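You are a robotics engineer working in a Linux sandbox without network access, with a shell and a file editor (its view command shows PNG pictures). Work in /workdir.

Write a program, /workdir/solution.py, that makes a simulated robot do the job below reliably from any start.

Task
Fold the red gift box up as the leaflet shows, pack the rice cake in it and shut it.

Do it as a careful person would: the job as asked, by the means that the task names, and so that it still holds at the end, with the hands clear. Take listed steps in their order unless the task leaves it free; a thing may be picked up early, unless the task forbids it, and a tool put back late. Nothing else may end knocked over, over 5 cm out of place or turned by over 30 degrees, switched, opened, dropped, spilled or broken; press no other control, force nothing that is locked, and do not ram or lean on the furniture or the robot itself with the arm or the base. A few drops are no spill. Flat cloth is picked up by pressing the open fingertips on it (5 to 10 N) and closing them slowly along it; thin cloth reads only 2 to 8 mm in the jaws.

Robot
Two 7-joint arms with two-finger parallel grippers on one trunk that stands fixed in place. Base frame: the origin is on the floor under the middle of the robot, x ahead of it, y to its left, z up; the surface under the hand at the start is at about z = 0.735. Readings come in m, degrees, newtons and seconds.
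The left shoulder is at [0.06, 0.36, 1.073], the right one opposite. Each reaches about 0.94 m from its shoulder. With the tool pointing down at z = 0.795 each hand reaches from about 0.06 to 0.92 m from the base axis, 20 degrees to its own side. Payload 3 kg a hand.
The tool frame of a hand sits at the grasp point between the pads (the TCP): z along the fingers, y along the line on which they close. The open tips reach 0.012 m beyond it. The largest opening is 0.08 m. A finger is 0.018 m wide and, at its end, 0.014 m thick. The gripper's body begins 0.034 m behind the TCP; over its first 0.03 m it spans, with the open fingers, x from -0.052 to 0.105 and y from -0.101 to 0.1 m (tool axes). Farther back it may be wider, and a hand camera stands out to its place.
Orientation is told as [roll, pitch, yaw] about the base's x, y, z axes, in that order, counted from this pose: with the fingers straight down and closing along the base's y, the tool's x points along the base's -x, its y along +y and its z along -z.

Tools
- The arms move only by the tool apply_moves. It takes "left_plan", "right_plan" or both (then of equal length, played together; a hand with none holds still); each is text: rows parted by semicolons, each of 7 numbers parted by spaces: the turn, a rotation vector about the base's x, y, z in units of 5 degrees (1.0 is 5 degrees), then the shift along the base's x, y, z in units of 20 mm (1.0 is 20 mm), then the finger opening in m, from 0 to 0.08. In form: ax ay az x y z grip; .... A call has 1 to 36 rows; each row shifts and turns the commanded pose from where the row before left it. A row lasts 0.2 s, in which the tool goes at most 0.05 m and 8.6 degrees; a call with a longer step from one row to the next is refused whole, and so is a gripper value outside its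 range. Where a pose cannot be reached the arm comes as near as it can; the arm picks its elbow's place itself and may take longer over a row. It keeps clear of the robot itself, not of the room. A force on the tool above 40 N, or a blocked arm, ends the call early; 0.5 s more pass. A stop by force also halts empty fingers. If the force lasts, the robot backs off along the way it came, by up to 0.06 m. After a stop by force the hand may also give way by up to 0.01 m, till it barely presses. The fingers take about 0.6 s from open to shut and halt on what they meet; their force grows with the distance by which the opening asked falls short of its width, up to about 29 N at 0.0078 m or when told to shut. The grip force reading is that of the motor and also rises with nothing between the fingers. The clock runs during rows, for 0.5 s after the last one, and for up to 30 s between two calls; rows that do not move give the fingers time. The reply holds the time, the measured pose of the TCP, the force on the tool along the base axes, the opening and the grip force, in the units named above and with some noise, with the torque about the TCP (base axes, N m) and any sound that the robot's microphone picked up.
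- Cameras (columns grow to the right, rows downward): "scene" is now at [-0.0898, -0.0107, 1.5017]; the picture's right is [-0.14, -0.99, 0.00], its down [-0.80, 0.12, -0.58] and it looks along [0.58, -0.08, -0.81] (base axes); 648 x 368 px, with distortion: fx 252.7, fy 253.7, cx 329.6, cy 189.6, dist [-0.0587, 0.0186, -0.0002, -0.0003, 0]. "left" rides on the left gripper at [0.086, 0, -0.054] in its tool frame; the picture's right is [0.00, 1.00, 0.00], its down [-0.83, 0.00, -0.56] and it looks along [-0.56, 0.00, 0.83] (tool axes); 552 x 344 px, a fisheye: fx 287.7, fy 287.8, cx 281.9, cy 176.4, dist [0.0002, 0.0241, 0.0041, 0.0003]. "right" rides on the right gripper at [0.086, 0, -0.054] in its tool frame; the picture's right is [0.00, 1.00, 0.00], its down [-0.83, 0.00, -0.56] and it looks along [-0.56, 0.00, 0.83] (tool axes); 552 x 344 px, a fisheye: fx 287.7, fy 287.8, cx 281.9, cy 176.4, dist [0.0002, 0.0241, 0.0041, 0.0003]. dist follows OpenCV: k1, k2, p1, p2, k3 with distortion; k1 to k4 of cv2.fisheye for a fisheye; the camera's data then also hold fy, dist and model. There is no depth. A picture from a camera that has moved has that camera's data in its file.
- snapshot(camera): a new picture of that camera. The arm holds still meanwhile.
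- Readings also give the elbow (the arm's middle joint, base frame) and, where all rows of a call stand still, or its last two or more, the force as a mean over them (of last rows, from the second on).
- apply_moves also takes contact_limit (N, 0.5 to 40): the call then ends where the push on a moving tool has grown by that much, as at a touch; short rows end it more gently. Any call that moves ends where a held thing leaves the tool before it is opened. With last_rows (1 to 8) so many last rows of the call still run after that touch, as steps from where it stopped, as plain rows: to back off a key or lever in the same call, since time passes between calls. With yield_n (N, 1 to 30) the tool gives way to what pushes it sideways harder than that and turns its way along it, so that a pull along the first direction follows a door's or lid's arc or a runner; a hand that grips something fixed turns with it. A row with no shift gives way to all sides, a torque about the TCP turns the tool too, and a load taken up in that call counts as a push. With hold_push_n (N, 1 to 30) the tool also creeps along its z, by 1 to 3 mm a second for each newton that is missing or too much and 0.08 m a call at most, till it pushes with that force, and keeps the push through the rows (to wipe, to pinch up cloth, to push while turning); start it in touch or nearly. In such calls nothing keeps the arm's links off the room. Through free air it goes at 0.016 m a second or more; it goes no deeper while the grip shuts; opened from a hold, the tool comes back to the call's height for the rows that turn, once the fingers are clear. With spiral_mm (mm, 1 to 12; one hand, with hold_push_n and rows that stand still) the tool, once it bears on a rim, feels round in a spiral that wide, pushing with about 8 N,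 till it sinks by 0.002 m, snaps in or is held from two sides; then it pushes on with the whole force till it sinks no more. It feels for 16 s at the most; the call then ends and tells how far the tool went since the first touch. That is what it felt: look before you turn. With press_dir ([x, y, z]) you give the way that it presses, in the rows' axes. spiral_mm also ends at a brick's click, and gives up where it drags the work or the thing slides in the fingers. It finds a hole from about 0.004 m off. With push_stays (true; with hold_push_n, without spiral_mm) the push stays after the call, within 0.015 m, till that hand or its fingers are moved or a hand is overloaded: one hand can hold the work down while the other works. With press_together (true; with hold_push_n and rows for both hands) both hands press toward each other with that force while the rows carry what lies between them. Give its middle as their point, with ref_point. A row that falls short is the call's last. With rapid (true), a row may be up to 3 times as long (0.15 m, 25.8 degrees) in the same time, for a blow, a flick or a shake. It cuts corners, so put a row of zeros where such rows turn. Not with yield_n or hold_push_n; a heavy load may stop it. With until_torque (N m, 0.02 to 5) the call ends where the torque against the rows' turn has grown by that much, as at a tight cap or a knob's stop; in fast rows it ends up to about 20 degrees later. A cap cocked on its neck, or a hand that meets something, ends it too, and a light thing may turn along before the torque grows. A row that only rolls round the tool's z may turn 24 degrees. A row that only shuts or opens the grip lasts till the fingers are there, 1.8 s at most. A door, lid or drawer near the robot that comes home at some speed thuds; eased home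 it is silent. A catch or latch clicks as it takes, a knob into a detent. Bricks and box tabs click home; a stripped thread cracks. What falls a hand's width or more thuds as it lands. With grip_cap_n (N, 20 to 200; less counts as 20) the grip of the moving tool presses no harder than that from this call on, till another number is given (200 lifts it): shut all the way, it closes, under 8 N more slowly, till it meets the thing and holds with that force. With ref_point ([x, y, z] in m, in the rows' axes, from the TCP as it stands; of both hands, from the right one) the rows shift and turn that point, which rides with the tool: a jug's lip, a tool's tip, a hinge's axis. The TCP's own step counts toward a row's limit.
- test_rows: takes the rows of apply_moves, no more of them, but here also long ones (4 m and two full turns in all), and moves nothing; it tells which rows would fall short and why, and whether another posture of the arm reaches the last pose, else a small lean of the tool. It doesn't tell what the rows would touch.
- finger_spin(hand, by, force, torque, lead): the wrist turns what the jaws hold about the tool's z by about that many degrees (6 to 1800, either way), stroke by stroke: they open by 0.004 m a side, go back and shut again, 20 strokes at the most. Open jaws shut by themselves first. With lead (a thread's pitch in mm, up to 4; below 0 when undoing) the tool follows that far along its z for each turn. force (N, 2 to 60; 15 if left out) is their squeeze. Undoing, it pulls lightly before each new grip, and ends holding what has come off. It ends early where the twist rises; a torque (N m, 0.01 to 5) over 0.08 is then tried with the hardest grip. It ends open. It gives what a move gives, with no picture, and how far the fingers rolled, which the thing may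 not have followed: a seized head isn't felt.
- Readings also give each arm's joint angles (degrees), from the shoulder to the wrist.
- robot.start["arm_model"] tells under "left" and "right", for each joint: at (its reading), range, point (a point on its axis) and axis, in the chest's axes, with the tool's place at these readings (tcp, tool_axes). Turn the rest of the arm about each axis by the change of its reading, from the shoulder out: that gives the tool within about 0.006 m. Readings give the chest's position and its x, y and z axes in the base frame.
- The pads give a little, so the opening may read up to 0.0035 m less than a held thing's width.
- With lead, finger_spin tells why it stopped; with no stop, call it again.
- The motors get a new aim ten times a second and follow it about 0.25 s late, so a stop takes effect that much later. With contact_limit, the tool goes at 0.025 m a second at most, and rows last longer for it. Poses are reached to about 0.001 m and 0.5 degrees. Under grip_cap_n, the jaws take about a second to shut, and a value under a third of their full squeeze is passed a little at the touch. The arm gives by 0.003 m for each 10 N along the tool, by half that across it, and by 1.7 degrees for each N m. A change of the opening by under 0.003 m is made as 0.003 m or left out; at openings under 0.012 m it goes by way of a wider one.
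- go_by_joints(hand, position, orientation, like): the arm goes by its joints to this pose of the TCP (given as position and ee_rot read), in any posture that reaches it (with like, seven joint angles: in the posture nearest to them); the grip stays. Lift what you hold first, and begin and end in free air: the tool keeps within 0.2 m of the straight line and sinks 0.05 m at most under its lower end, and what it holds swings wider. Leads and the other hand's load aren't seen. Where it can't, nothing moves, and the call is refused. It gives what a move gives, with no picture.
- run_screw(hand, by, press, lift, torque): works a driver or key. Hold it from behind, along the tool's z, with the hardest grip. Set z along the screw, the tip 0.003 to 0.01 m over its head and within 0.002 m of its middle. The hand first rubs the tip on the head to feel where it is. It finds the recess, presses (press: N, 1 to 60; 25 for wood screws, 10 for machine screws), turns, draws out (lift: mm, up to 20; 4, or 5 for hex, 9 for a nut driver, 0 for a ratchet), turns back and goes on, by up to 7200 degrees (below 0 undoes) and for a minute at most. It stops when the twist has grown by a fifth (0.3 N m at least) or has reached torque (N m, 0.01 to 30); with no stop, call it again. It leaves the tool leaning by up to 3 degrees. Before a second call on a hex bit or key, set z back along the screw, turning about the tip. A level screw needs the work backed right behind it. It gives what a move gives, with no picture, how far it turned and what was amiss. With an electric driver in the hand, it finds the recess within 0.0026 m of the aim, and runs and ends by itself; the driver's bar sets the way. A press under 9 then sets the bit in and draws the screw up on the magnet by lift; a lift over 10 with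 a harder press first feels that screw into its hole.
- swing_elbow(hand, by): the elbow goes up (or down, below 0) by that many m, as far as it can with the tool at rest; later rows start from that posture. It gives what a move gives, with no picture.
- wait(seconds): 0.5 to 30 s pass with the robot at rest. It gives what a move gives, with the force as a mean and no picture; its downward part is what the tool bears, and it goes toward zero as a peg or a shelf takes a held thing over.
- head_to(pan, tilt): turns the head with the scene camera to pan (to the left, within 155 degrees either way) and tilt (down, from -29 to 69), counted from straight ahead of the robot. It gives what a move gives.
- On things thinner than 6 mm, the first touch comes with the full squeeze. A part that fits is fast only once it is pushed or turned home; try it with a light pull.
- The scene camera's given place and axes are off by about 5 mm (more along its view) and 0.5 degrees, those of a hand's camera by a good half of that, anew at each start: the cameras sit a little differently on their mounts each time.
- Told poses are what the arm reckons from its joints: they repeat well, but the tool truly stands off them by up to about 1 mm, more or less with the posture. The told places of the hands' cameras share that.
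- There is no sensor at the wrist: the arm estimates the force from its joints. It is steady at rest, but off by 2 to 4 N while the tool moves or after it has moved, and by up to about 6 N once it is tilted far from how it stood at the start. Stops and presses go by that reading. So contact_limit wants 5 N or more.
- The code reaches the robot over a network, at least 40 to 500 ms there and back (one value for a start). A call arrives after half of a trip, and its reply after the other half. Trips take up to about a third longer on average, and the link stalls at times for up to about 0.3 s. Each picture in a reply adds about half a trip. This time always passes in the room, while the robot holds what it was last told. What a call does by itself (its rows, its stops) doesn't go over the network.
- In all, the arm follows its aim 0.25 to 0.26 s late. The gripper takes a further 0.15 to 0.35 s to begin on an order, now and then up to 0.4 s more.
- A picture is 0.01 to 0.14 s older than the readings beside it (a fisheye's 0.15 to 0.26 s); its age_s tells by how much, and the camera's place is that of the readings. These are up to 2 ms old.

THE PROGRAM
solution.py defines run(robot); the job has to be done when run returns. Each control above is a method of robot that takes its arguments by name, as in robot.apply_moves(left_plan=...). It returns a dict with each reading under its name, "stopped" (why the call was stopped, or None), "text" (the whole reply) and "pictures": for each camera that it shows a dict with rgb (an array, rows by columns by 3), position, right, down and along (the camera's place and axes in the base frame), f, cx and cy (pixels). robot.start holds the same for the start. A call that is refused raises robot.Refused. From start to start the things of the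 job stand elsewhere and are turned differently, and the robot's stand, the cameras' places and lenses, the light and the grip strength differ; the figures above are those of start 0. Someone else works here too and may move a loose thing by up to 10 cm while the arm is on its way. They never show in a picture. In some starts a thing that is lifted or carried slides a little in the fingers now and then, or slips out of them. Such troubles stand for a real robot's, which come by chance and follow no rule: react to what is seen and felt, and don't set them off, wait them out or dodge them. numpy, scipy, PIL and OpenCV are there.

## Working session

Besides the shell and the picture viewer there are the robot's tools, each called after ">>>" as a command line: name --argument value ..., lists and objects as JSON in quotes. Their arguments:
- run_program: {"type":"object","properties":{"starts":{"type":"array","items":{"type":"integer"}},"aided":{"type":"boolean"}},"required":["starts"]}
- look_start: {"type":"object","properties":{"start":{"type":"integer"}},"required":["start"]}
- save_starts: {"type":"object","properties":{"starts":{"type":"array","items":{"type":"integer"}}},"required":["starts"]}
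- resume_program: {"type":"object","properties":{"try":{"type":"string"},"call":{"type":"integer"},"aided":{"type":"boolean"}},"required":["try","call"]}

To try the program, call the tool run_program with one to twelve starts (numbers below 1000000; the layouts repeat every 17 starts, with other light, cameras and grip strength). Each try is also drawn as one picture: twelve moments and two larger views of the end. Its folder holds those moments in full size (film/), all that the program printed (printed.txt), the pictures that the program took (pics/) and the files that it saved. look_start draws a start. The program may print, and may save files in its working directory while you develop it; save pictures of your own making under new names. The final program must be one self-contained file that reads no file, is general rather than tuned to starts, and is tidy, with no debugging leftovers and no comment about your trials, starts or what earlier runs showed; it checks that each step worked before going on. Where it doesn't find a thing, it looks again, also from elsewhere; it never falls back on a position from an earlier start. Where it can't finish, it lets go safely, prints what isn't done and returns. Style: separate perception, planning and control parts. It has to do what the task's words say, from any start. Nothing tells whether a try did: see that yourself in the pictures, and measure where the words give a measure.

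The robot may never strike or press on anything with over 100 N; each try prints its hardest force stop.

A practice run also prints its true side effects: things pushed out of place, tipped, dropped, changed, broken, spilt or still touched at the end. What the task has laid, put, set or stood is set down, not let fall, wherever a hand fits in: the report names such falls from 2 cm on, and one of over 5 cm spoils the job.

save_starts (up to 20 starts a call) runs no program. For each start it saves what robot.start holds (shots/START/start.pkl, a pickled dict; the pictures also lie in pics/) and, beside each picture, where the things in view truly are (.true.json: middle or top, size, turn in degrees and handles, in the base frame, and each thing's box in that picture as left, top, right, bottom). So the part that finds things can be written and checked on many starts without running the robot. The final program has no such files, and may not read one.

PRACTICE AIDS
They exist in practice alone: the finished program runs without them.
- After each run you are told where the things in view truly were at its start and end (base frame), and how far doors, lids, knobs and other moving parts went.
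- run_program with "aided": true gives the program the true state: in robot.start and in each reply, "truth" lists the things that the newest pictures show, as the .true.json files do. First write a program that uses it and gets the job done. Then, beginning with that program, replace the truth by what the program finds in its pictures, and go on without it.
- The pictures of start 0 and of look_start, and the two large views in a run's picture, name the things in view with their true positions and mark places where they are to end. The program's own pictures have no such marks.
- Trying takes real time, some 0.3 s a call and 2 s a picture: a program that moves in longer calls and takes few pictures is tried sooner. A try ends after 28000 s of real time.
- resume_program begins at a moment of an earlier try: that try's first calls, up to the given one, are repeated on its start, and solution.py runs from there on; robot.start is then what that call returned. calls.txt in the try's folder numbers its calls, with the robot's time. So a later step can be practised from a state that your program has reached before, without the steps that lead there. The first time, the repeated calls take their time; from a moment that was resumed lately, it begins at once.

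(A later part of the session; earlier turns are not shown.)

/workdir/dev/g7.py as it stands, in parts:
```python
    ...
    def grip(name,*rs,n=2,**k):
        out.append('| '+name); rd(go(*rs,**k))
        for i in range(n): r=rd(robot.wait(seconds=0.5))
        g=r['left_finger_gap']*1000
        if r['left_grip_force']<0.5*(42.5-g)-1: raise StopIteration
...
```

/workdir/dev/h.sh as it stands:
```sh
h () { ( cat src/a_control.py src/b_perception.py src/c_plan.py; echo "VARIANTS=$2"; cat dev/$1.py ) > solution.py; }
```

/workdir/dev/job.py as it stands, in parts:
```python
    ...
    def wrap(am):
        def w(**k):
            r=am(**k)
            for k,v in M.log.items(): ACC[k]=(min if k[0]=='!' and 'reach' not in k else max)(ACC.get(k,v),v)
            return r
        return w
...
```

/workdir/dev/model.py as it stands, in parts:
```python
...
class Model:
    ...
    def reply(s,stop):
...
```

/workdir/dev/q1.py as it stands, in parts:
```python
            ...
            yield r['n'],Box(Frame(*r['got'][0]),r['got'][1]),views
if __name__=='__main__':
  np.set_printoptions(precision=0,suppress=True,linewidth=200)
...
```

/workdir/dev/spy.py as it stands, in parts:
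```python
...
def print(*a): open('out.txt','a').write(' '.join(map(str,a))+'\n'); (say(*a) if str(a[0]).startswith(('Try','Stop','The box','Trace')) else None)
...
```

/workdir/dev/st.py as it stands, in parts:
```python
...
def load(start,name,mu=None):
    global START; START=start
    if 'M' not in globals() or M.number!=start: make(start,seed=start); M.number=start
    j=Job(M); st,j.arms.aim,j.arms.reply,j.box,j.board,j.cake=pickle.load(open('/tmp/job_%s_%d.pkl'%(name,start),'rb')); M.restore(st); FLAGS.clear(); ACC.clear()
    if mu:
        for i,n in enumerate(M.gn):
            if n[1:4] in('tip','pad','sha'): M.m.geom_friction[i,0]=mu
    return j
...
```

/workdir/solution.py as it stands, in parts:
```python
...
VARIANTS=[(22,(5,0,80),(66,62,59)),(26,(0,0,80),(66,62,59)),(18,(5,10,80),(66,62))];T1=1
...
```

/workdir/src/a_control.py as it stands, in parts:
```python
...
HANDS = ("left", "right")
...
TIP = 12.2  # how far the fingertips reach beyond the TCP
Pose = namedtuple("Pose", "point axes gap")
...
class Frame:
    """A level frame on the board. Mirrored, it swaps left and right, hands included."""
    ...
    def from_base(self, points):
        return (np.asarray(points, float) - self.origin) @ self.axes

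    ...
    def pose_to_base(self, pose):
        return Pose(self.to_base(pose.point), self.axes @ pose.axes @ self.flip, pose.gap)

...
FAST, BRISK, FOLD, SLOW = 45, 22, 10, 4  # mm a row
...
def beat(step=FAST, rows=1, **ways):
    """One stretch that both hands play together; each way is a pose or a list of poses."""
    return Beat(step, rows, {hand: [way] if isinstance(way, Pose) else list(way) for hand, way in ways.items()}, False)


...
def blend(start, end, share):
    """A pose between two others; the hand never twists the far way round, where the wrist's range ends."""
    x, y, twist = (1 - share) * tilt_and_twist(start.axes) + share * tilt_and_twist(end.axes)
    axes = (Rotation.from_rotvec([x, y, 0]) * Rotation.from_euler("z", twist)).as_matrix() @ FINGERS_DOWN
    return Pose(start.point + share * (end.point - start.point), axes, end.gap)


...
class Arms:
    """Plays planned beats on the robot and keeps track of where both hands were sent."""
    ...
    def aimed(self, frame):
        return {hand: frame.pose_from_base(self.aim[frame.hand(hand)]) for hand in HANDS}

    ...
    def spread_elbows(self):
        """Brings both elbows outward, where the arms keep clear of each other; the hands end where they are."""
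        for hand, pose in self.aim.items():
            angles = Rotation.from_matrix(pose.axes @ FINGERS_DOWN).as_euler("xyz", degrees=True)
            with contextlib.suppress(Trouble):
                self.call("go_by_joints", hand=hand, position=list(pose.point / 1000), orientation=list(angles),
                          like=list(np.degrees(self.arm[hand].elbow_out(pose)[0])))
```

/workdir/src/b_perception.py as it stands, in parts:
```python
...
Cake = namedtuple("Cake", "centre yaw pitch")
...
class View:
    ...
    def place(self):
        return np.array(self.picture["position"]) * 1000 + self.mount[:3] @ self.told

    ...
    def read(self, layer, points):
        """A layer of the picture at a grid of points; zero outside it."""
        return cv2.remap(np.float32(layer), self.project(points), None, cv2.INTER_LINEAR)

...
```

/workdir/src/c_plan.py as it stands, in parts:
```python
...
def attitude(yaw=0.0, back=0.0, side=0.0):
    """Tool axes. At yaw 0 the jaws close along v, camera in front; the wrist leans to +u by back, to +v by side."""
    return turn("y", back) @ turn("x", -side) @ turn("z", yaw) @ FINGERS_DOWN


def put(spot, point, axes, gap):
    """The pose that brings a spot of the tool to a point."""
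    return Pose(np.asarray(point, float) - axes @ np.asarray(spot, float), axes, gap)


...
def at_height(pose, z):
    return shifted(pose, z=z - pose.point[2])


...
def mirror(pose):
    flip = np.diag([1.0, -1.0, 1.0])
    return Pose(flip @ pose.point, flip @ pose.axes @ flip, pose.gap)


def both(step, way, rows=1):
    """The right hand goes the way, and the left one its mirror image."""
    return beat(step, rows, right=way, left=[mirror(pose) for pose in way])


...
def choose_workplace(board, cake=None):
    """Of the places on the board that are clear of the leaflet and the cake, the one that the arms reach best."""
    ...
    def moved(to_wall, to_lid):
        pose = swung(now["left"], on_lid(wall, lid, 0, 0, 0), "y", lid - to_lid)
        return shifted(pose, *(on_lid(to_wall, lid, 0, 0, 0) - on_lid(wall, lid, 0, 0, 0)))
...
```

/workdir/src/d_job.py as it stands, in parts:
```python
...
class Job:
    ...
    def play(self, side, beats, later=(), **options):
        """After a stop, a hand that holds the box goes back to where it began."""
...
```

```bash
cd /workdir && python3 - <<'E'
import json,glob,numpy as np
for s in range(17):
    T={}
    for f in glob.glob('shots/%d/pics/*.true.json'%s)+glob.glob('shots/%d/*.true.json'%s):
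        d=json.load(open(f)); ts=d if isinstance(d,list) else d.get('things',d)
        for t in ts: T[t['name']]=t
    if s==0:
        for k,t in T.items():
            if not k.startswith('red gift box '): print({a:b for a,b in t.items() if a!='box'})
    b=T['gift box work board']; a=np.radians(b['yaw']+90); R=np.array([[np.cos(a),np.sin(a)],[-np.sin(a),np.cos(a)]])
    loc=lambda t: np.int32(R@(np.subtract(t['centre'],b['centre'])[:2]*1000))
    c=T['rice cake']
    print(s,'board',b['centre'][:2],b['yaw']+90,'blank',loc(T['red gift box']),'cake',loc(c),'phi_b %.0f'%((c['yaw']-b['yaw']+90)%180-90),'phi %.0f'%(c['yaw']%180-90),[(k,loc(t)) for k,t in T.items() if 'leaf' in k or 'instr' in k])
E
grep -n -i "leaflet" dev/model.py | head
```

```text
{'name': 'red gift box', 'centre': [0.386, -0.192, 0.745], 'size': [0.196, 0.093, 0.003], 'yaw': -89.0, 'tilt': 0, 'foot_top_z': [0.744, 0.747]}
{'name': 'rice cake', 'centre': [0.488, 0.082, 0.765], 'size': [0.142, 0.046, 0.041], 'yaw': -3.0, 'tilt': 0, 'foot_top_z': [0.744, 0.785]}
{'name': 'gift box leaflet', 'centre': [0.749, -0.185, 0.877], 'size': [0.42, 0.193, 0.265], 'yaw': -89.0, 'tilt': 0, 'foot_top_z': [0.744, 1.009]}
{'name': 'gift box work board', 'centre': [0.571, -0.188, 0.739], 'size': [0.55, 0.62, 0.009], 'yaw': -89.0, 'tilt': 0, 'foot_top_z': [0.735, 0.744]}
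0 board [0.571, -0.188] 1.0 blank [-185    0] cake [-78 271] phi_b 86 phi 87 [('gift box leaflet', array([178,   0], dtype=int32))]
1 board [0.61, -0.087] -1.0 blank [-185   -1] cake [-52 313] phi_b -39 phi -40 [('gift box leaflet', array([179,   1], dtype=int32))]
2 board [0.555, -0.02] 0.0 blank [-185   -1] cake [ -9 273] phi_b -49 phi -49 [('gift box leaflet', array([178,   1], dtype=int32))]Traceback (most recent call last):
  File "<stdin>", line 10, in <module>
KeyError: 'gift box work board'
```

View /workdir/start0/pics/000_scene.png

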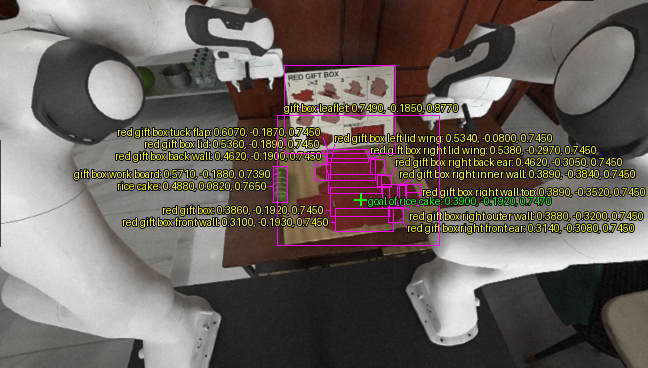

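```bash
cd /workdir && cat > dev/c2.py <<'E'
import json,glob,numpy as np
exec(''.join(open('src/%s.py'%n).read() for n in('a_control','b_perception','c_plan')))
def truth(s):
    T={}
    for f in glob.glob('shots/%d/pics/*.true.json'%s)+glob.glob('shots/%d/*.true.json'%s):
        d=json.load(open(f)); ts=d if isinstance(d,list) else d.get('things',d)
        for t in ts: T[t['name']]=t
    b=T['red gift box']; blank=Frame((*np.array(b['centre'][:2])*1000,744),b['yaw']+90); c=T['rice cake']
    return blank.moved(185),Cake(np.array(c['centre'])*1000,c['yaw'],0)
def grid(a,b,c): return np.stack(np.meshgrid(a,b,c),-1).reshape(-1,3)
HAND=np.vstack([grid((-10,10),(-54,54),(12,)),grid((-10,10),(-65,65),(-21,)),grid((-20,20),np.linspace(-100,100,11),(-34,)),grid(np.linspace(-52,105,9),(-17,17),(-34,))])
def hands(cake,phi,flip,v=82):
    f=Frame(cake.centre,phi)
    P=[put((0,54,TIP),(0,-v,5.5),attitude(0),80)]; P.append(mirror(P[0]))
    return [f.pose_to_base(p._replace(axes=attitude(180*k))) for p,k in zip(P,flip)]
def pts(P): return np.vstack([p.point+HAND@p.axes.T for p in P])
def leaflet(board,X):
    u,v,z=board.from_base(X).T
    return np.maximum(np.abs(v)-210,(z-1.37*(u-82))/1.7).min()
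def boxc(place,X):
    u,v,z=place.from_base(X).T
    body=np.max([np.abs(u)-50,np.abs(v)-99,z-62],0)
    lid=np.max([25-u,u-160,np.abs(v)-112],0)
    return np.minimum(body,lid).min()
if __name__=='__main__':
  for s in range(17):
    board,cake=truth(s); place=choose_workplace(board,cake); phi0=cake.yaw%180-90
    out=''
    for phi in (phi0-180,phi0,phi0+180):
        if not -125<phi<95: continue
        for flip in (0,1):
            ry=phi+180*flip
            if not -45<ry<250: continue
            P=hands(cake,phi,(flip,0)); X=pts(P)
            out+='\n    phi %4.0f ryaw %4.0f leaflet %4.0f box %4.0f reach R %.0f L %.0f'%(phi,ry,leaflet(board,X),boxc(place,X) if place else -999,np.hypot(*(P[0].point[:2]-(60,-360))),np.hypot(*(P[1].point[:2]-(60,360))))
    print(s,'cake',np.int32(cake.centre[:2]),'board',np.int32(board.from_base(cake.centre)[:2]),'yaw',board.yaw,'box',place and np.int32(place.from_base(cake.centre)[:2]),out)
E
python3 dev/c2.py
```

```text
0 cake [488  82] board [-78 272] yaw 1.0 box None 
    phi  -93 ryaw   87 leaflet   26 box -999 reach R 536 L 632
    phi   87 ryaw   87 leaflet   26 box -999 reach R 712 L 398
1 cake [563 227] board [-52 314] yaw -1.0 box [ 94 390] 
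    phi  -40 ryaw  -40 leaflet  120 box   80 reach R 637 L 591
    phi  -40 ryaw  140 leaflet  120 box   80 reach R 637 L 591
2 cake [546 253] board [ -9 274] yaw 0.0 box [ 91 416] 
    phi  -49 ryaw  131 leaflet   84 box  123 reach R 649 L 589
3 cake [550  29] board [-35 253] yaw 2.0 box [107 227] 
    phi -124 ryaw   56 leaflet  -26 box   20 reach R 599 L 727
    phi   56 ryaw   56 leaflet  -26 box   -8 reach R 679 L 455
    phi   56 ryaw  236 leaflet  -26 box   20 reach R 679 L 455
4 cake [486 136] board [-56 267] yaw 4.0 box [ 22 377] 
    phi -101 ryaw   79 leaflet  -23 box  180 reach R 598 L 613
    phi   79 ryaw   79 leaflet  -23 box  137 reach R 731 L 353
5 cake [605 141] board [-34 270] yaw 2.0 box [139 306] 
    phi  -79 ryaw  101 leaflet   33 box   57 reach R 628 L 705
6 cake [545  95] board [-78 236] yaw -1.0 box [ 89 298] 
    phi  -31 ryaw  -31 leaflet  104 box   11 reach R 535 L 575
    phi  -31 ryaw  149 leaflet  104 box    2 reach R 535 L 575
7 cake [569 121] board [-50 191] yaw 47.0 box None 
    phi  -39 ryaw  -39 leaflet  -24 box -999 reach R 566 L 609
    phi  -39 ryaw  141 leaflet  -24 box -999 reach R 566 L 609
8 cake [484 213] board [-153  401] yaw -3.0 box [ 14 408] 
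    phi  -72 ryaw  108 leaflet  185 box  146 reach R 607 L 563
9 cake [556 110] board [-64 243] yaw -1.0 box [ 96 273] 
    phi   37 ryaw   37 leaflet   31 box  -23 reach R 682 L 438
    phi   37 ryaw  217 leaflet   18 box   10 reach R 682 L 438
10 cake [511 109] board [-54 232] yaw 1.0 box None 
    phi  -76 ryaw  104 leaflet   24 box -999 reach R 540 L 622
11 cake [598 118] board [ -3 253] yaw 1.0 box [133 282] 
    phi  -26 ryaw  -26 leaflet   84 box  -35 reach R 596 L 610
    phi  -26 ryaw  154 leaflet   80 box  -35 reach R 596 L 610
12 cake [479 181] board [-130  349] yaw 2.0 box [ 10 386] 
    phi  -92 ryaw   88 leaflet   89 box  170 reach R 615 L 585
    phi   88 ryaw   88 leaflet   89 box  170 reach R 772 L 332
13 cake [524 124] board [-76 231] yaw 1.0 box [ 58 306] 
    phi   -2 ryaw   -2 leaflet  132 box  -42 reach R 576 L 479
    phi   -2 ryaw  178 leaflet   91 box  -42 reach R 576 L 479
14 cake [549 181] board [-14 253] yaw 1.0 box [107 344] 
    phi  -71 ryaw  109 leaflet   30 box   80 reach R 614 L 632
15 cake [507 112] board [-33 239] yaw 2.0 box [ 60 334] 
    phi   40 ryaw   40 leaflet    6 box   38 reach R 649 L 387
    phi   40 ryaw  220 leaflet   -7 box   43 reach R 649 L 387
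16 cake [621 244] board [-23 307] yaw 3.0 box [151 409] 
    phi -123 ryaw   57 leaflet  -25 box  169 reach R 812 L 701
    phi   57 ryaw   57 leaflet  -25 box  129 reach R 858 L 449
    phi   57 ryaw  237 leaflet  -25 box  169 reach R 858 L 449
```

```bash
cd /workdir && cat > dev/h4.py <<'E'

def run(robot):
    A=Arms(robot); out=open('out.txt','w')
    T=lambda: [t for t in A.reply['truth'] if t['name']=='rice cake'][0]
    def frame():
        c=T(); return Frame(np.array(c['centre'])*1000,(c['yaw']+180)%180-90)
    f=frame()
    def rep(tag,g=None):
        g=g or f
        R=A.reply; t=[t for t in R['truth'] if t['name']=='rice cake']
        print('   ',tag,' '.join('%s g%.1f/%.1f'%(np.int32(np.round(np.array(R[h+'_force'])@g.axes)),A.gap(h),A.grip(h)) for h in HANDS),
              t and '%s t%d y%d'%(np.int32(np.round(g.from_base(np.array(t[0]['centre'])*1000))),t[0]['tilt'],(t[0]['yaw']-g.yaw)%180-90),(R['stopped'] or '')[:60],file=out,flush=True)
    def end(z,gap,tw,v,lean,pitch=0): return Pose(np.array([0,-v,z*1.0]),attitude(90+tw,back=-pitch,side=-lean),gap)
    A.spread_elbows()
    A.play(f,[beat(BRISK,left=at_height(A.aimed(f)['left'],90))])
    try:
      A.play(f,[both(FAST,[end(90,70,0,80,12)])._replace(free=True)])
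      for gap,k,tws in VARIANTS:
        f=frame(); print(gap,k,':',file=out)
        A.play(f,[both(BRISK,[end(60,70,0,*k),end(6,70,0,*k)]),both(BRISK,[end(6,gap,0,*k)]),beat(rows=2)]); rep('0')
        for tw in tws:
            A.play(f,[both(SLOW,[end(6,gap,tw,*k)]),beat(rows=2)]); rep('tw%g'%tw)
            if min(map(A.grip,HANDS))>3.5: break
        A.play(f,[both(FOLD,[end(46,gap,tw,*k)]),beat(rows=2)]); rep('lift40')
        if f.from_base(np.array(T()['centre'])*1000)[2]>20:
          g=f.moved(-40,-60,0,25)
          A.play(g,[both(BRISK,[end(46,gap,tw,*k)]),beat(rows=2)]); rep('moved',g)
          A.play(f,[both(BRISK,[end(46,gap,tw,*k)]),beat(rows=10)]); rep('back')
        A.play(f,[both(FOLD,[end(9,gap,tw,*k)]),both(SLOW,[end(9,gap,0,*k)]),beat(rows=2)]); rep('untwisted')
        A.play(f,[both(FOLD,[end(60,gap,0,*k)])]); rep('up')
    except Trouble as t: print(t,A.reply['text'][-400:],file=out)
E
. dev/h.sh; h h4 "[(47,(50,14),(10,14,18,22,26)),(50,(50,14),(-18,-22,-26,-30))]"
```

```text
(no output)
```

>>> resume_program --try "054_start217" --call 4 --aided true

```text
start 217: the program ran to its end; ended at 47 s after 18 calls; force stops 3, the hardest at 40 N; side effects: gift roll is still touched; picture: runs/086_start217/film.png
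truly, at the start (base frame, m): red gift box middle [0.42, -0.109, 0.745], turned -89.0 degrees; rice cake middle [0.524, 0.124, 0.765], turned -92.0 degrees; red gift box inside top [0.424, -0.109, 0.747], turned -89.0 degrees; red gift box right inner wall middle [0.425, -0.302, 0.745], turned to -0.0 degrees (shut 90.0, open 0.0); red gift box right wall top middle [0.424, -0.27, 0.745], turned to -0.0 degrees (shut 90.0, open 0.0); red gift box right outer wall middle [0.423, -0.237, 0.745], turned to 0.0 degrees (shut 90.0, open 0.0); red gift box right back ear middle [0.497, -0.222, 0.745], turned to 0.0 degrees (shut 90.0, open 0.0); red gift box right front ear middle [0.348, -0.226, 0.745], turned to -0.0 degrees (shut 90.0, open 0.0); red gift box right lid wing middle [0.572, -0.214, 0.745], turned to 0.0 degrees (shut 90.0, open 0.0); red gift box left inner wall middle [0.415, 0.083, 0.745], turned to -0.0 degrees (shut 90.0, open 0.0); red gift box back wall middle [0.496, -0.107, 0.745], turned to -0.0 degrees (shut 90.0, open 0.0); red gift box left wall top middle [0.416, 0.051, 0.745], turned to -0.0 degrees (shut 90.0, open 0.0); red gift box front wall middle [0.344, -0.111, 0.745], turned to 0.0 degrees (shut 90.0, open 0.0); red gift box left back ear middle [0.491, 0.008, 0.745], turned to 0.0 degrees (shut 90.0, open 0.0); red gift box left lid wing middle [0.567, 0.003, 0.745], turned to 0.0 degrees (shut 90.0, open 0.0); red gift box left outer wall middle [0.417, 0.019, 0.745], turned to 0.0 degrees (shut 90.0, open 0.0)
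truly, at the end (base frame, m): red gift box middle [0.42, -0.109, 0.746], turned -89.0 degrees; rice cake middle [0.512, 0.081, 0.761], turned -73.0 degrees; red gift box inside top [0.424, -0.109, 0.747], turned -89.0 degrees; red gift box left back ear middle [0.491, 0.007, 0.746], turned to -0.0 degrees (shut 90.0, open 0.0); red gift box left lid wing middle [0.567, 0.003, 0.746], turned to 0.0 degrees (shut 90.0, open 0.0); red gift box left inner wall middle [0.415, 0.083, 0.746], turned to -0.0 degrees (shut 90.0, open 0.0); red gift box left wall top middle [0.416, 0.051, 0.746], turned to -0.0 degrees (shut 90.0, open 0.0); red gift box left outer wall middle [0.416, 0.019, 0.746], turned to -0.0 degrees (shut 90.0, open 0.0); red gift box back wall middle [0.496, -0.107, 0.746], turned to -0.1 degrees (shut 90.0, open 0.0); red gift box lid middle [0.57, -0.106, 0.746], turned to 0.1 degrees (shut 90.0, open 0.0); red gift box left front ear middle [0.342, 0.004, 0.746], turned to -0.0 degrees (shut 90.0, open 0.0); gift box work board middle [0.605, -0.105, 0.739], turned -89.0 degrees; red gift box tuck flap middle [0.641, -0.104, 0.746], turned to -0.0 degrees (shut 90.0, open 0.0); red gift box front wall middle [0.344, -0.111, 0.746], turned to 0.0 degrees (shut 90.0, open 0.0); red gift box right lid wing middle [0.572, -0.214, 0.746], turned to -0.0 degrees (shut 90.0, open 0.0); red gift box right back ear middle [0.497, -0.222, 0.746], turned to -0.0 degrees (shut 90.0, open 0.0)
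truly, parts that move: red gift box right inner wall turns from 90 (shut) to 0 (open) degrees: -0 at the start, -0 to -0 on the way, -0 at the end; red gift box right wall top turns from 90 (shut) to 0 (open) degrees: -0 at the start, -0 to -0 on the way, -0 at the end; red gift box right outer wall turns from 90 (shut) to 0 (open) degrees: 0 at the start, 0 to 0 on the way, 0 at the end; red gift box right back ear turns from 90 (shut) to 0 (open) degrees: 0 at the start, 0 to 0 on the way, -0 at the end; red gift box right front ear turns from 90 (shut) to 0 (open) degrees: -0 at the start, -0 to -0 on the way, -0 at the end; red gift box right lid wing turns from 90 (shut) to 0 (open) degrees: 0 at the start, 0 to 0 on the way, -0 at the end; red gift box left inner wall turns from 90 (shut) to 0 (open) degrees: -0 at the start, -0 to -0 on the way, -0 at the end; red gift box back wall turns from 90 (shut) to 0 (open) degrees: -0 at the start, -0.1 to -0 on the way, -0.1 at the end
```

```bash
cd /workdir && cat $(ls -d runs/* | tail -1)/out.txt
```

```text
47 (50, 14) :
    0 [-1  1  2] g47.0/0.4 [1 0 3] g47.0/0.0 [0 0 0] t0 y0 
    tw10 [ 0 -1  1] g47.0/0.0 [ 0 -2  0] g47.0/0.0 [ 0 -1  0] t1 y-1 
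    tw14 [-2 -1 -1] g46.8/0.8 [ 2 -2  1] g47.0/0.1 [ 0 -3  0] t1 y0 
    tw18 [-1  0  1] g47.7/2.3 [1 1 0] g47.3/1.0 [ 1 -4  0] t1 y2 
    tw22 [ 0  0 -1] g46.6/0.1 [ 2 -2  1] g46.2/1.5 [ 1 -5  0] t1 y3 
    tw26 [-2  0 -1] g47.0/1.1 [ 4 -2  1] g47.3/5.8 [ 0 -5  0] t1 y3 
    lift40 [-3  2 -2] g47.0/1.8 [ 3 -4 -1] g47.3/5.6 [ 0 -6 36] t5 y3 
    moved [ 0 -2 -1] g46.6/0.1 [-1  0  0] g46.0/0.2 [32  2  0] t0 y-7 
    back [ 0 -1 -1] g46.6/0.1 [ 3 -2  1] g46.0/0.1 [-11 -44   0] t0 y18 
stopped in row 8 (right hand): the force on the tool passed its limit at 40 N (the readings are from after the stop); the commanded pose is now the measured one t joints allow a turn about the tool's z of: [230.0, -170.0]
chest position: [-0.0003, -0.0001, 1.0731]
chest axes: [[1.0, 0.0, 0.0001], [0.0, 1.0, 0.0], [-0.0001, 0.0, 1.0]]
head pan, tilt: [3.0, 54.0]
stops so far: 3, the hardest at 40 N
stopped in row 8 (right hand): the force on the tool passed its limit at 40 N (the readings are from after the stop); the commanded pose is now the measured one
```

```bash
cd /workdir && for r in 056_start219 061_start219 062_start219 063_start219 064_start219; do echo "== $r"; awk "/^ORDER/{p=1} /^import|^def run/{p=0} p" runs/$r/solution.py | cut -c1-260; cat runs/$r/printed.txt | cut -c1-400; done; for r in runs/054_*; do echo $r $(grep -v '^$' $r/out.txt | tail -2 | cut -c1-330); done
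```

```text
== 056_start219
ORDER='''for s in (1,-1,1,-1):
    go(row(72,y=10*s)); grip("off",34.2); go(72)'''
X | off 34.7/10.2 34.5/2.5 34.3/2.4
== 061_start219
ORDER='''for g in (45,45,44,47,47,50,50):
    go(g,g); grip(str(g),34.2); go(72)'''
X | 45 31.5/22.4! 34.8/5.6 35.0/1.6
== 062_start219
ORDER='''for g in (31,31,31):
    grip(str(g),g,n=3); go(72)'''
X | 31 29.6/3.1! 31.5/2.7 31.5/2.9 31.5/2.4
== 063_start219
ORDER='''for d in (0.1,0.1,0.6,0.6):
    out.append("| %g"%d); r=rd(go(*[row(34.2+d*(i%2),z=0.5*(i>4)*(1 if i<15 else -1)) for i in range(25)],72)); out.append(str(r["stopped"])[:30])
    if r["stopped"]: break'''
X | 0.1 34.8/0.8! stopped in row 4 (left hand): 
== 064_start219
ORDER='''def f(r): rd(r); out.append("F%.0f"%r["left_force"][2])
go(row(72,z=35)); f(go(34.2,34.2)); f(go(row(34.2,z=-14)))
for i in range(7): f(go(row(34.2,z=-1.5),row(34.2,z=-1.5)))
out.append("|"); f(robot.wait(seconds=1)); f(robot.wait(seconds=1)); f(go(*[row(34.2,z=8)]*3)); f(robot.wait(seconds=2)); out.append(str([(t["centre"],t["tilt"]) for t in S["truth"] if t["name"]=="rice cake"])); go(*[row(34.2,z=-8)]*3)'''
X 34.0/0.0 F-1 34.2/0.2 F1 34.2/0.7 F4 34.2/0.5 F3 34.3/1.4 F5 34.3/1.7 F12 34.3/1.2 F14 34.3/1.0 F19 34.2/0.3 F22 | 34.2/0.4 F21 34.2/0.5 F21 34.0/0.0 F-0 34.0/0.1 F-0 [([0.509, 0.113, 0.761], 2)]
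runs/054_start105 15.4 35.8/7.2@17.0 35.8 35.8 35.8 35.8 35.8/7.8@20.9 | air 0 0, 0 0, 0 0, 0 0,
runs/054_start116 14.2 29.9/15.7!@16.1 34.2 34.8 34.7 34.7 34.7/1.7@20.1 | air 0 0, 0 0, 0 0, 0 0,
runs/054_start14 14.6 34.0/23.4@15.9 34.2 29.8 34.2 34.6 34.6/1.5@18.2 | air 0 0, 0 1, 0 0, 0 0,
runs/054_start209 9.1 35.5/7.4@11.1 35.5 35.5 35.5 35.5 35.5/8.3@12.7 | air 0 0, 0 0, 0 0, 0 0,
runs/054_start210 12.9 36.0/7.7@14.8 36.0 36.0 36.0 36.0 36.0/7.2@16.2 | air 0 0, 0 0, 0 0, 0 0,
runs/054_start211 14.9 36.7/6.8@16.3 36.7 36.7 36.7 36.7 36.7/6.7@19.8 | air 0 -0, 0 -0, 0 1, 0 -0,
runs/054_start214 11.9 35.0/10.1@13.4 34.7 33.7 35.1 33.9 33.9/2.4@16.9 | air 0 0, 0 0, 0 -0, 0 1,
runs/054_start217 13.5 33.6/10.4!@14.8 33.6 33.6 33.6 33.6 33.6/10.3@16.5 | air 0 0, 0 0, 0 0, 0 0,
runs/054_start219 11.2 34.7/9.9@12.8 34.2 32.7 34.4 34.3 34.3/1.6@16.2 | air 0 -0, 0 -0, 0 -0, 0 -0,
```

```bash
cd /workdir && cat > dev/c3.py <<'E'
import json,glob,numpy as np,os
for d in sorted(glob.glob('runs/036_*')+glob.glob('runs/046_*')+glob.glob('runs/053_*')+glob.glob('runs/065_*')):
    if not os.path.exists(d+'/log.jsonl'): continue
    L=[json.loads(l) for l in open(d+'/log.jsonl')]
    mx=max(e.get('left_grip_force',0) for e in L); mr=max(e.get('right_grip_force',0) for e in L)
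    C=[l.split() for l in open(d+'/calls.txt')]
    sn=[float(b[1])-float(a[1]) for a,b in zip(C,C[1:]) if b[-1]=='snapshot' and a[-1]=='snapshot']
    g=[]
    for i,e in enumerate(L):
        p=e['args'].get('left_plan','')
        if p and abs(float(p.split()[-1])-0.0342)<1e-4 and len(g)<4: g.append('%.1f/%.1f%s'%(e['left_finger_gap']*1000,e['left_grip_force'],'!' if e['stopped'] else ''))
    print(d[5:],'max %.0f %.0f snap %.2f'%(mx,mr,np.median(sn)),*g)
E
python3 dev/c3.py
```

```text
036_start0 max 7 0 snap 0.40 36.4/7.1
036_start10 max 21 21 snap 0.50 36.1/7.3 36.4/6.4 36.5/6.5
036_start11 max 36 35 snap 0.60 36.6/8.9 36.6/8.7
036_start12 max 40 40 snap 0.20 35.7/7.3 35.7/7.6
036_start13 max 39 40 snap 0.20 36.2/7.8 36.2/8.3
036_start14 max 38 39 snap 0.30 28.9/16.9! 34.2/0.1 28.3/15.1! 34.4/1.9
036_start15 max 0 0 snap 0.10
036_start2 max 42 42 snap 0.50 35.6/9.2 35.6/9.1
036_start4 max 44 44 snap 0.40 35.9/8.2 35.9/8.4
036_start6 max 31 32 snap 0.10 36.1/6.6 36.1/6.4
036_start7 max 9 0 snap 0.10 36.1/9.4
036_start9 max 30 30 snap 0.30 35.5/7.8 35.5/8.2
046_start102 max 45 45 snap 0.40 35.6/7.9 35.6/8.1 35.6/7.8
046_start103 max 43 43 snap 0.10 36.1/7.8 36.1/7.6
046_start105 max 41 41 snap 0.60 35.8/8.0 34.0/0.2! 34.0/0.0 35.8/7.8
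046_start106 max 21 22 snap 0.10 36.2/7.9 36.2/8.1
046_start107 max 35 34 snap 0.20
046_start109 max 29 30 snap 0.20 35.8/8.5 35.8/7.5 36.2/7.5
046_start110 max 26 27 snap 0.60 36.7/8.7 36.7/9.1
046_start112 max 22 23 snap 0.20 36.0/7.2 36.2/6.5 36.2/6.0
046_start114 max 26 26 snap 0.20 35.8/7.6 35.8/7.7
046_start116 max 30 31 snap 0.70 29.8/15.5! 33.2/0.7 34.6/2.0 29.3/13.8!
046_start117 max 28 27 snap 0.40 36.3/9.4 36.3/9.3
046_start118 max 35 36 snap 0.30 35.9/6.9 36.0/6.5
053_start204 max 22 23 snap 0.30 36.1/7.1 36.3/6.7 36.4/6.6
053_start206 max 23 23 snap 0.20 36.0/6.2 36.1/5.9
053_start207 max 0 0 snap 0.40
053_start209 max 35 36 snap 0.10 35.9/8.7 35.9/8.6
053_start210 max 25 26 snap 0.10 36.0/7.9 36.0/7.7
053_start211 max 26 26 snap 0.50 36.7/7.3 36.7/6.5 36.7/7.0
053_start213 max 41 42 snap 0.20 36.0/7.4 36.0/7.6
053_start214 max 16 0 snap 0.50 34.3/0.0! 33.9/0.7 28.7/16.0! 34.7/0.4
053_start215 max 30 31 snap 0.20 36.2/6.7 36.2/7.2
053_start217 max 42 43 snap 0.10 33.4/10.5! 33.4/9.9 33.4/9.9
053_start218 max 30 30 snap 0.20 36.0/9.1 36.0/9.5
053_start219 max 34 35 snap 0.50 29.2/15.0! 34.7/0.1 29.2/15.0! 34.5/1.7
065_start307 max 38 38 snap 0.50 33.5/5.1! 33.8/7.2 34.0/8.0
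065_start308 max 34 0 snap 0.10
065_start309 max 43 44 snap 0.30 35.7/7.5 35.7/8.1
065_start310 max 33 34 snap 0.60 36.0/8.8 36.0/9.0
065_start311 max 27 27 snap 0.20 36.3/8.0 36.3/8.2
065_start312 max 44 45 snap 0.10 35.7/10.0 35.7/10.9
065_start313 max 32 32 snap 0.20 36.5/8.0 36.5/8.0 36.5/8.8
065_start314 max 43 43 snap 0.10 35.8/7.6 35.8/7.3
065_start315 max 44 44 snap 0.20 36.0/8.3 36.0/8.6
065_start316 max 44 45 snap 0.10 35.9/8.4 35.9/8.0 35.9/7.5
065_start317 max 26 26 snap 0.10 36.7/8.4 36.7/8.6
065_start321 max 23 24 snap 0.10 36.4/7.9 36.4/7.5
```

```bash
cd /workdir
cat > dev/h5.py <<'E'

def run(robot):
    A=Arms(robot); out=open('out.txt','w')
    T=lambda: [t for t in A.reply['truth'] if t['name']=='rice cake'][0]
    def frame():
        c=T(); return Frame(np.array(c['centre'])*1000,(c['yaw']+180)%180-90)
    f=frame()
    def rep(tag,g=None):
        g=g or f
        R=A.reply; t=[t for t in R['truth'] if t['name']=='rice cake']
        print('   ',tag,'/'.join('%.1f'%(np.array(R[h+'_force'])@g.axes)[1] for h in HANDS),'g%.1f'%(500*(R['left_finger_gap']+R['right_finger_gap'])),
              t and '%s t%d y%d'%(np.int32(np.round(g.from_base(np.array(t[0]['centre'])*1000))),t[0]['tilt'],(t[0]['yaw']-g.yaw)%180-90),(R['stopped'] or '')[:60],file=out,flush=True,end='')
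    def end(v,z,u,pitch=0): return put((0,54,TIP),(u,-v,z-20.5),attitude(0,back=-pitch),80)
    A.spread_elbows()
    A.play(f,[beat(BRISK,left=at_height(A.aimed(f)['left'],90))])
    A.play(f,[both(FAST,[end(85,110,0)])._replace(free=True)])
    try:
      for u,z,v in VARIANTS:
        f=frame(); print('\n',u,z,v,':',file=out)
        A.play(f,[both(BRISK,[end(84,z,u)]),both(SLOW,[end(v,z,u)]),beat(rows=2)]); rep('sq')
        A.play(f,[both(FOLD,[end(v,z+40,u)]),beat(rows=2)]); rep('lift40')
        g=f.moved(-60,-100,0,35)
        A.play(g,[both(30,[end(v,z+40,u,18)]),beat(rows=2)]); rep('moved',g)
        A.play(f,[both(30,[end(v,z+40,u)]),beat(rows=5)]); rep('back')
        down=max(3,40-f.from_base(np.array(T()['centre'])*1000)[2]+2)
        A.play(f,[both(FOLD,[end(v,z+down,u)]),both(SLOW,[end(72,z+down,u)]),both(FOLD,[end(72,z+60,u)]),both(BRISK,[end(84,z+60,u)])]); rep('up')
    except Trouble as t: print(t,file=out)
E
. dev/h.sh; h h5 "[(7,27,60),(0,31,60),(-7,32,60),(0,35,60),(-11,27,60)]"
```

```text
(no output)
```

>>> resume_program --try "054_start217" --call 4 --aided true

```text
start 217: the program ran to its end; ended at 84 s after 30 calls; force stops 0; side effects: gift roll is still touched; picture: runs/087_start217/film.png
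truly, at the start (base frame, m): red gift box middle [0.42, -0.109, 0.745], turned -89.0 degrees; rice cake middle [0.524, 0.124, 0.765], turned -92.0 degrees; red gift box inside top [0.424, -0.109, 0.747], turned -89.0 degrees; red gift box right inner wall middle [0.425, -0.302, 0.745], turned to -0.0 degrees (shut 90.0, open 0.0); red gift box right wall top middle [0.424, -0.27, 0.745], turned to -0.0 degrees (shut 90.0, open 0.0); red gift box right outer wall middle [0.423, -0.237, 0.745], turned to 0.0 degrees (shut 90.0, open 0.0); red gift box right back ear middle [0.497, -0.222, 0.745], turned to 0.0 degrees (shut 90.0, open 0.0); red gift box right front ear middle [0.348, -0.226, 0.745], turned to -0.0 degrees (shut 90.0, open 0.0); red gift box right lid wing middle [0.572, -0.214, 0.745], turned to 0.0 degrees (shut 90.0, open 0.0); red gift box left inner wall middle [0.415, 0.083, 0.745], turned to -0.0 degrees (shut 90.0, open 0.0); red gift box back wall middle [0.496, -0.107, 0.745], turned to -0.0 degrees (shut 90.0, open 0.0); red gift box left wall top middle [0.416, 0.051, 0.745], turned to -0.0 degrees (shut 90.0, open 0.0); red gift box front wall middle [0.344, -0.111, 0.745], turned to 0.0 degrees (shut 90.0, open 0.0); red gift box left back ear middle [0.491, 0.008, 0.745], turned to 0.0 degrees (shut 90.0, open 0.0); red gift box left lid wing middle [0.567, 0.003, 0.745], turned to 0.0 degrees (shut 90.0, open 0.0); red gift box left outer wall middle [0.417, 0.019, 0.745], turned to 0.0 degrees (shut 90.0, open 0.0)
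truly, at the end (base frame, m): red gift box middle [0.419, -0.11, 0.745], turned -89.0 degrees; rice cake middle [0.527, -0.164, 0.807], turned -1.0 degrees; red gift box inside top [0.423, -0.109, 0.747], turned -89.0 degrees; red gift box right outer wall middle [0.422, -0.238, 0.746], turned to 0.0 degrees (shut 90.0, open 0.0); red gift box tuck flap middle [0.64, -0.104, 0.746], turned to 0.0 degrees (shut 90.0, open 0.0); red gift box right front ear middle [0.347, -0.226, 0.746], turned to 0.0 degrees (shut 90.0, open 0.0); red gift box right lid wing middle [0.571, -0.214, 0.746], turned to 0.1 degrees (shut 90.0, open 0.0); gift box work board middle [0.605, -0.105, 0.739], turned -89.0 degrees; red gift box right wall top middle [0.423, -0.27, 0.746], turned to 0.0 degrees (shut 90.0, open 0.0); red gift box right back ear middle [0.496, -0.223, 0.746], turned to 0.1 degrees (shut 90.0, open 0.0); red gift box front wall middle [0.343, -0.112, 0.746], turned to 0.0 degrees (shut 90.0, open 0.0); red gift box lid middle [0.569, -0.106, 0.746], turned to 0.4 degrees (shut 90.0, open 0.0); red gift box back wall middle [0.495, -0.108, 0.745], turned to 0.0 degrees (shut 90.0, open 0.0); red gift box right inner wall middle [0.424, -0.302, 0.746], turned to 0.0 degrees (shut 90.0, open 0.0); gift box leaflet middle [0.783, -0.1, 0.877], turned -89.0 degrees; red gift box left lid wing middle [0.566, 0.003, 0.746], turned to 0.1 degrees (shut 90.0, open 0.0)
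truly, parts that move: red gift box right inner wall turns from 90 (shut) to 0 (open) degrees: -0 at the start, -0 to -0 on the way, 0 at the end; red gift box right wall top turns from 90 (shut) to 0 (open) degrees: -0 at the start, -0 to -0 on the way, 0 at the end; red gift box right outer wall turns from 90 (shut) to 0 (open) degrees: 0 at the start, 0 to 0 on the way, 0 at the end; red gift box right back ear turns from 90 (shut) to 0 (open) degrees: 0 at the start, 0 to 0.1 on the way, 0.1 at the end; red gift box right front ear turns from 90 (shut) to 0 (open) degrees: -0 at the start, -0 to -0 on the way, 0 at the end; red gift box right lid wing turns from 90 (shut) to 0 (open) degrees: 0 at the start, 0 to 0.1 on the way, 0.1 at the end; red gift box left inner wall turns from 90 (shut) to 0 (open) degrees: -0 at the start, -0 to 0.1 on the way, 0 at the end; red gift box back wall turns from 90 (shut) to 0 (open) degrees: -0 at the start, -0 to -0 on the way, 0 at the end
```

```bash
cd /workdir && cat $(ls -d runs/* | tail -1)/out.txt
```

```text
 7 27 60 :
    sq 5.6/-6.5 g79.4 [0 1 0] t1 y1     lift40 3.1/-3.7 g79.6 [-1  1 39] t1 y0     moved 2.4/-4.7 g79.6 [ 3  0 37] t21 y0     back 2.5/-3.7 g79.6 [ 1  0 38] t5 y0     up -1.9/-0.3 g80.0 [2 0 0] t0 y1 
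 0 31 60 :
    sq 5.0/-5.2 g79.4 [ 1 -1  0] t0 y0     lift40 3.0/-4.2 g79.6 [ 0 -1 40] t0 y0     moved 3.3/-4.9 g79.8 [ 3 -1 40] t17 y0     back 3.0/-4.8 g79.6 [ 0 -1 39] t2 y-1     up -1.1/-0.2 g80.0 [0 0 0] t0 y0 
 -7 32 60 :
    sq 6.0/-6.0 g79.4 [0 0 0] t0 y0     lift40 2.4/-3.2 g79.6 [ 0  0 39] t1 y-1     moved -0.9/-2.1 g80.0 [ 2 -2  3] t0 y-3     back -1.0/0.1 g80.0 [ -57 -100    3] t0 y32     up -1.8/-0.3 g80.0 [ -57 -100    3] t0 y32 
 0 35 60 :
    sq 6.2/-7.4 g79.4 [-1 -1  0] t0 y-1     lift40 2.8/-5.5 g79.6 [-1 -1 39] t0 y-1     moved 1.5/-1.9 g80.0 [ 6 -4  0] t1 y-1     back -1.2/-1.9 g80.0 [-53 -99   0] t0 y34     up -1.3/-0.9 g80.0 [-53 -99   0] t0 y34 
 -11 27 60 :
    sq 5.2/-5.8 g79.4 [ 0 -1  0] t0 y0     lift40 4.3/-3.6 g79.6 [ 0 -1 39] t1 y-1 a hand fell short
```

```bash
cd /workdir && grep -n "^class View" -A48 src/b_perception.py | cut -c1-130; ls shots/3 shots/3/pics 2>/dev/null
```

```text
126:class View:
127-    """A picture, sorted into colours, with its camera. The mount is the camera's error: a shift and a turn."""
128-
129-    def __init__(self, picture, mount):
130-        self.picture, self.mount = picture, mount
131-        self.told = np.array([picture[axis] for axis in ("right", "down", "along")])
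132-        r, g, b = cv2.split(cv2.GaussianBlur(np.float32(picture["rgb"]), (0, 0), 0.6))
133-        self.tone = g - 0.47 * r
134-        self.red = (self.tone < 0) & (r > 14)
135-        self.green = (g > 0.92 * r) & (b < 0.74 * g) & (g > 14)
136-        self.wood = (self.tone > 0) & (b < 0.8 * g) & (r > 14) & ~self.green
137-        self.pale = self.wood & (g > 0.68 * r)
138-        self.leaf = closed(self.green, 9)  # with the strings round it
139-        self.card = closed(self.red, 7)  # with the gold print on it
140-        self.ground = self.wood & ~self.card
141-
142-    @property
143-    def place(self):
144-        return np.array(self.picture["position"]) * 1000 + self.mount[:3] @ self.told
145-
146-    def project(self, points):
147-        picture, k = self.picture, self.picture["dist"]
148-        x, y, z = np.moveaxis((points - self.place) @ self.told.T @ cv2.Rodrigues(self.mount[3:])[0], -1, 0)
149-        if picture.get("model") == "fisheye":
150-            radius = np.hypot(x, y) + 1e-9
151-            angle = np.arctan2(radius, z)
152-            scale = angle * np.polyval([*k[3::-1], 1], angle ** 2) / radius
153-            x, y = x * scale, y * scale
154-        else:
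155-            x, y = x / np.maximum(z, 1), y / np.maximum(z, 1)
156-            square = x * x + y * y
157-            scale = np.polyval([k[4], k[1], k[0], 1], square) + 2 * k[2] * y + 2 * k[3] * x
158-            x, y = x * scale + k[3] * square, y * scale + k[2] * square
159-        pixels = np.stack([picture["f"] * x + picture["cx"], picture["fy"] * y + picture["cy"]], -1)
160-        return np.clip(pixels, -3000, 3000).astype(np.float32)
161-
162-    def read(self, layer, points):
163-        """A layer of the picture at a grid of points; zero outside it."""
164-        return cv2.remap(np.float32(layer), self.project(points), None, cv2.INTER_LINEAR)
165-
166-    @property
167-    def pixel_area(self):
168-        """Of a pixel a little over the board, in square mm."""
169-        return (max(self.place[2] - TABLE_TOP - 30, 120) / self.picture["f"]) ** 2
170-
171-    def mask(self, polygons):
172-        mask = np.zeros(self.red.shape, np.uint8)
173-        for polygon in polygons:
174-            cv2.fillPoly(mask, [np.int32(polygon * 16)], 1, shift=4)
shots/3:
pics
start.pkl

shots/3/pics:
000_left.json
000_left.png
000_left.true.json
000_right.json
000_right.png
000_right.true.json
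000_scene.json
000_scene.png
000_scene.true.json
```

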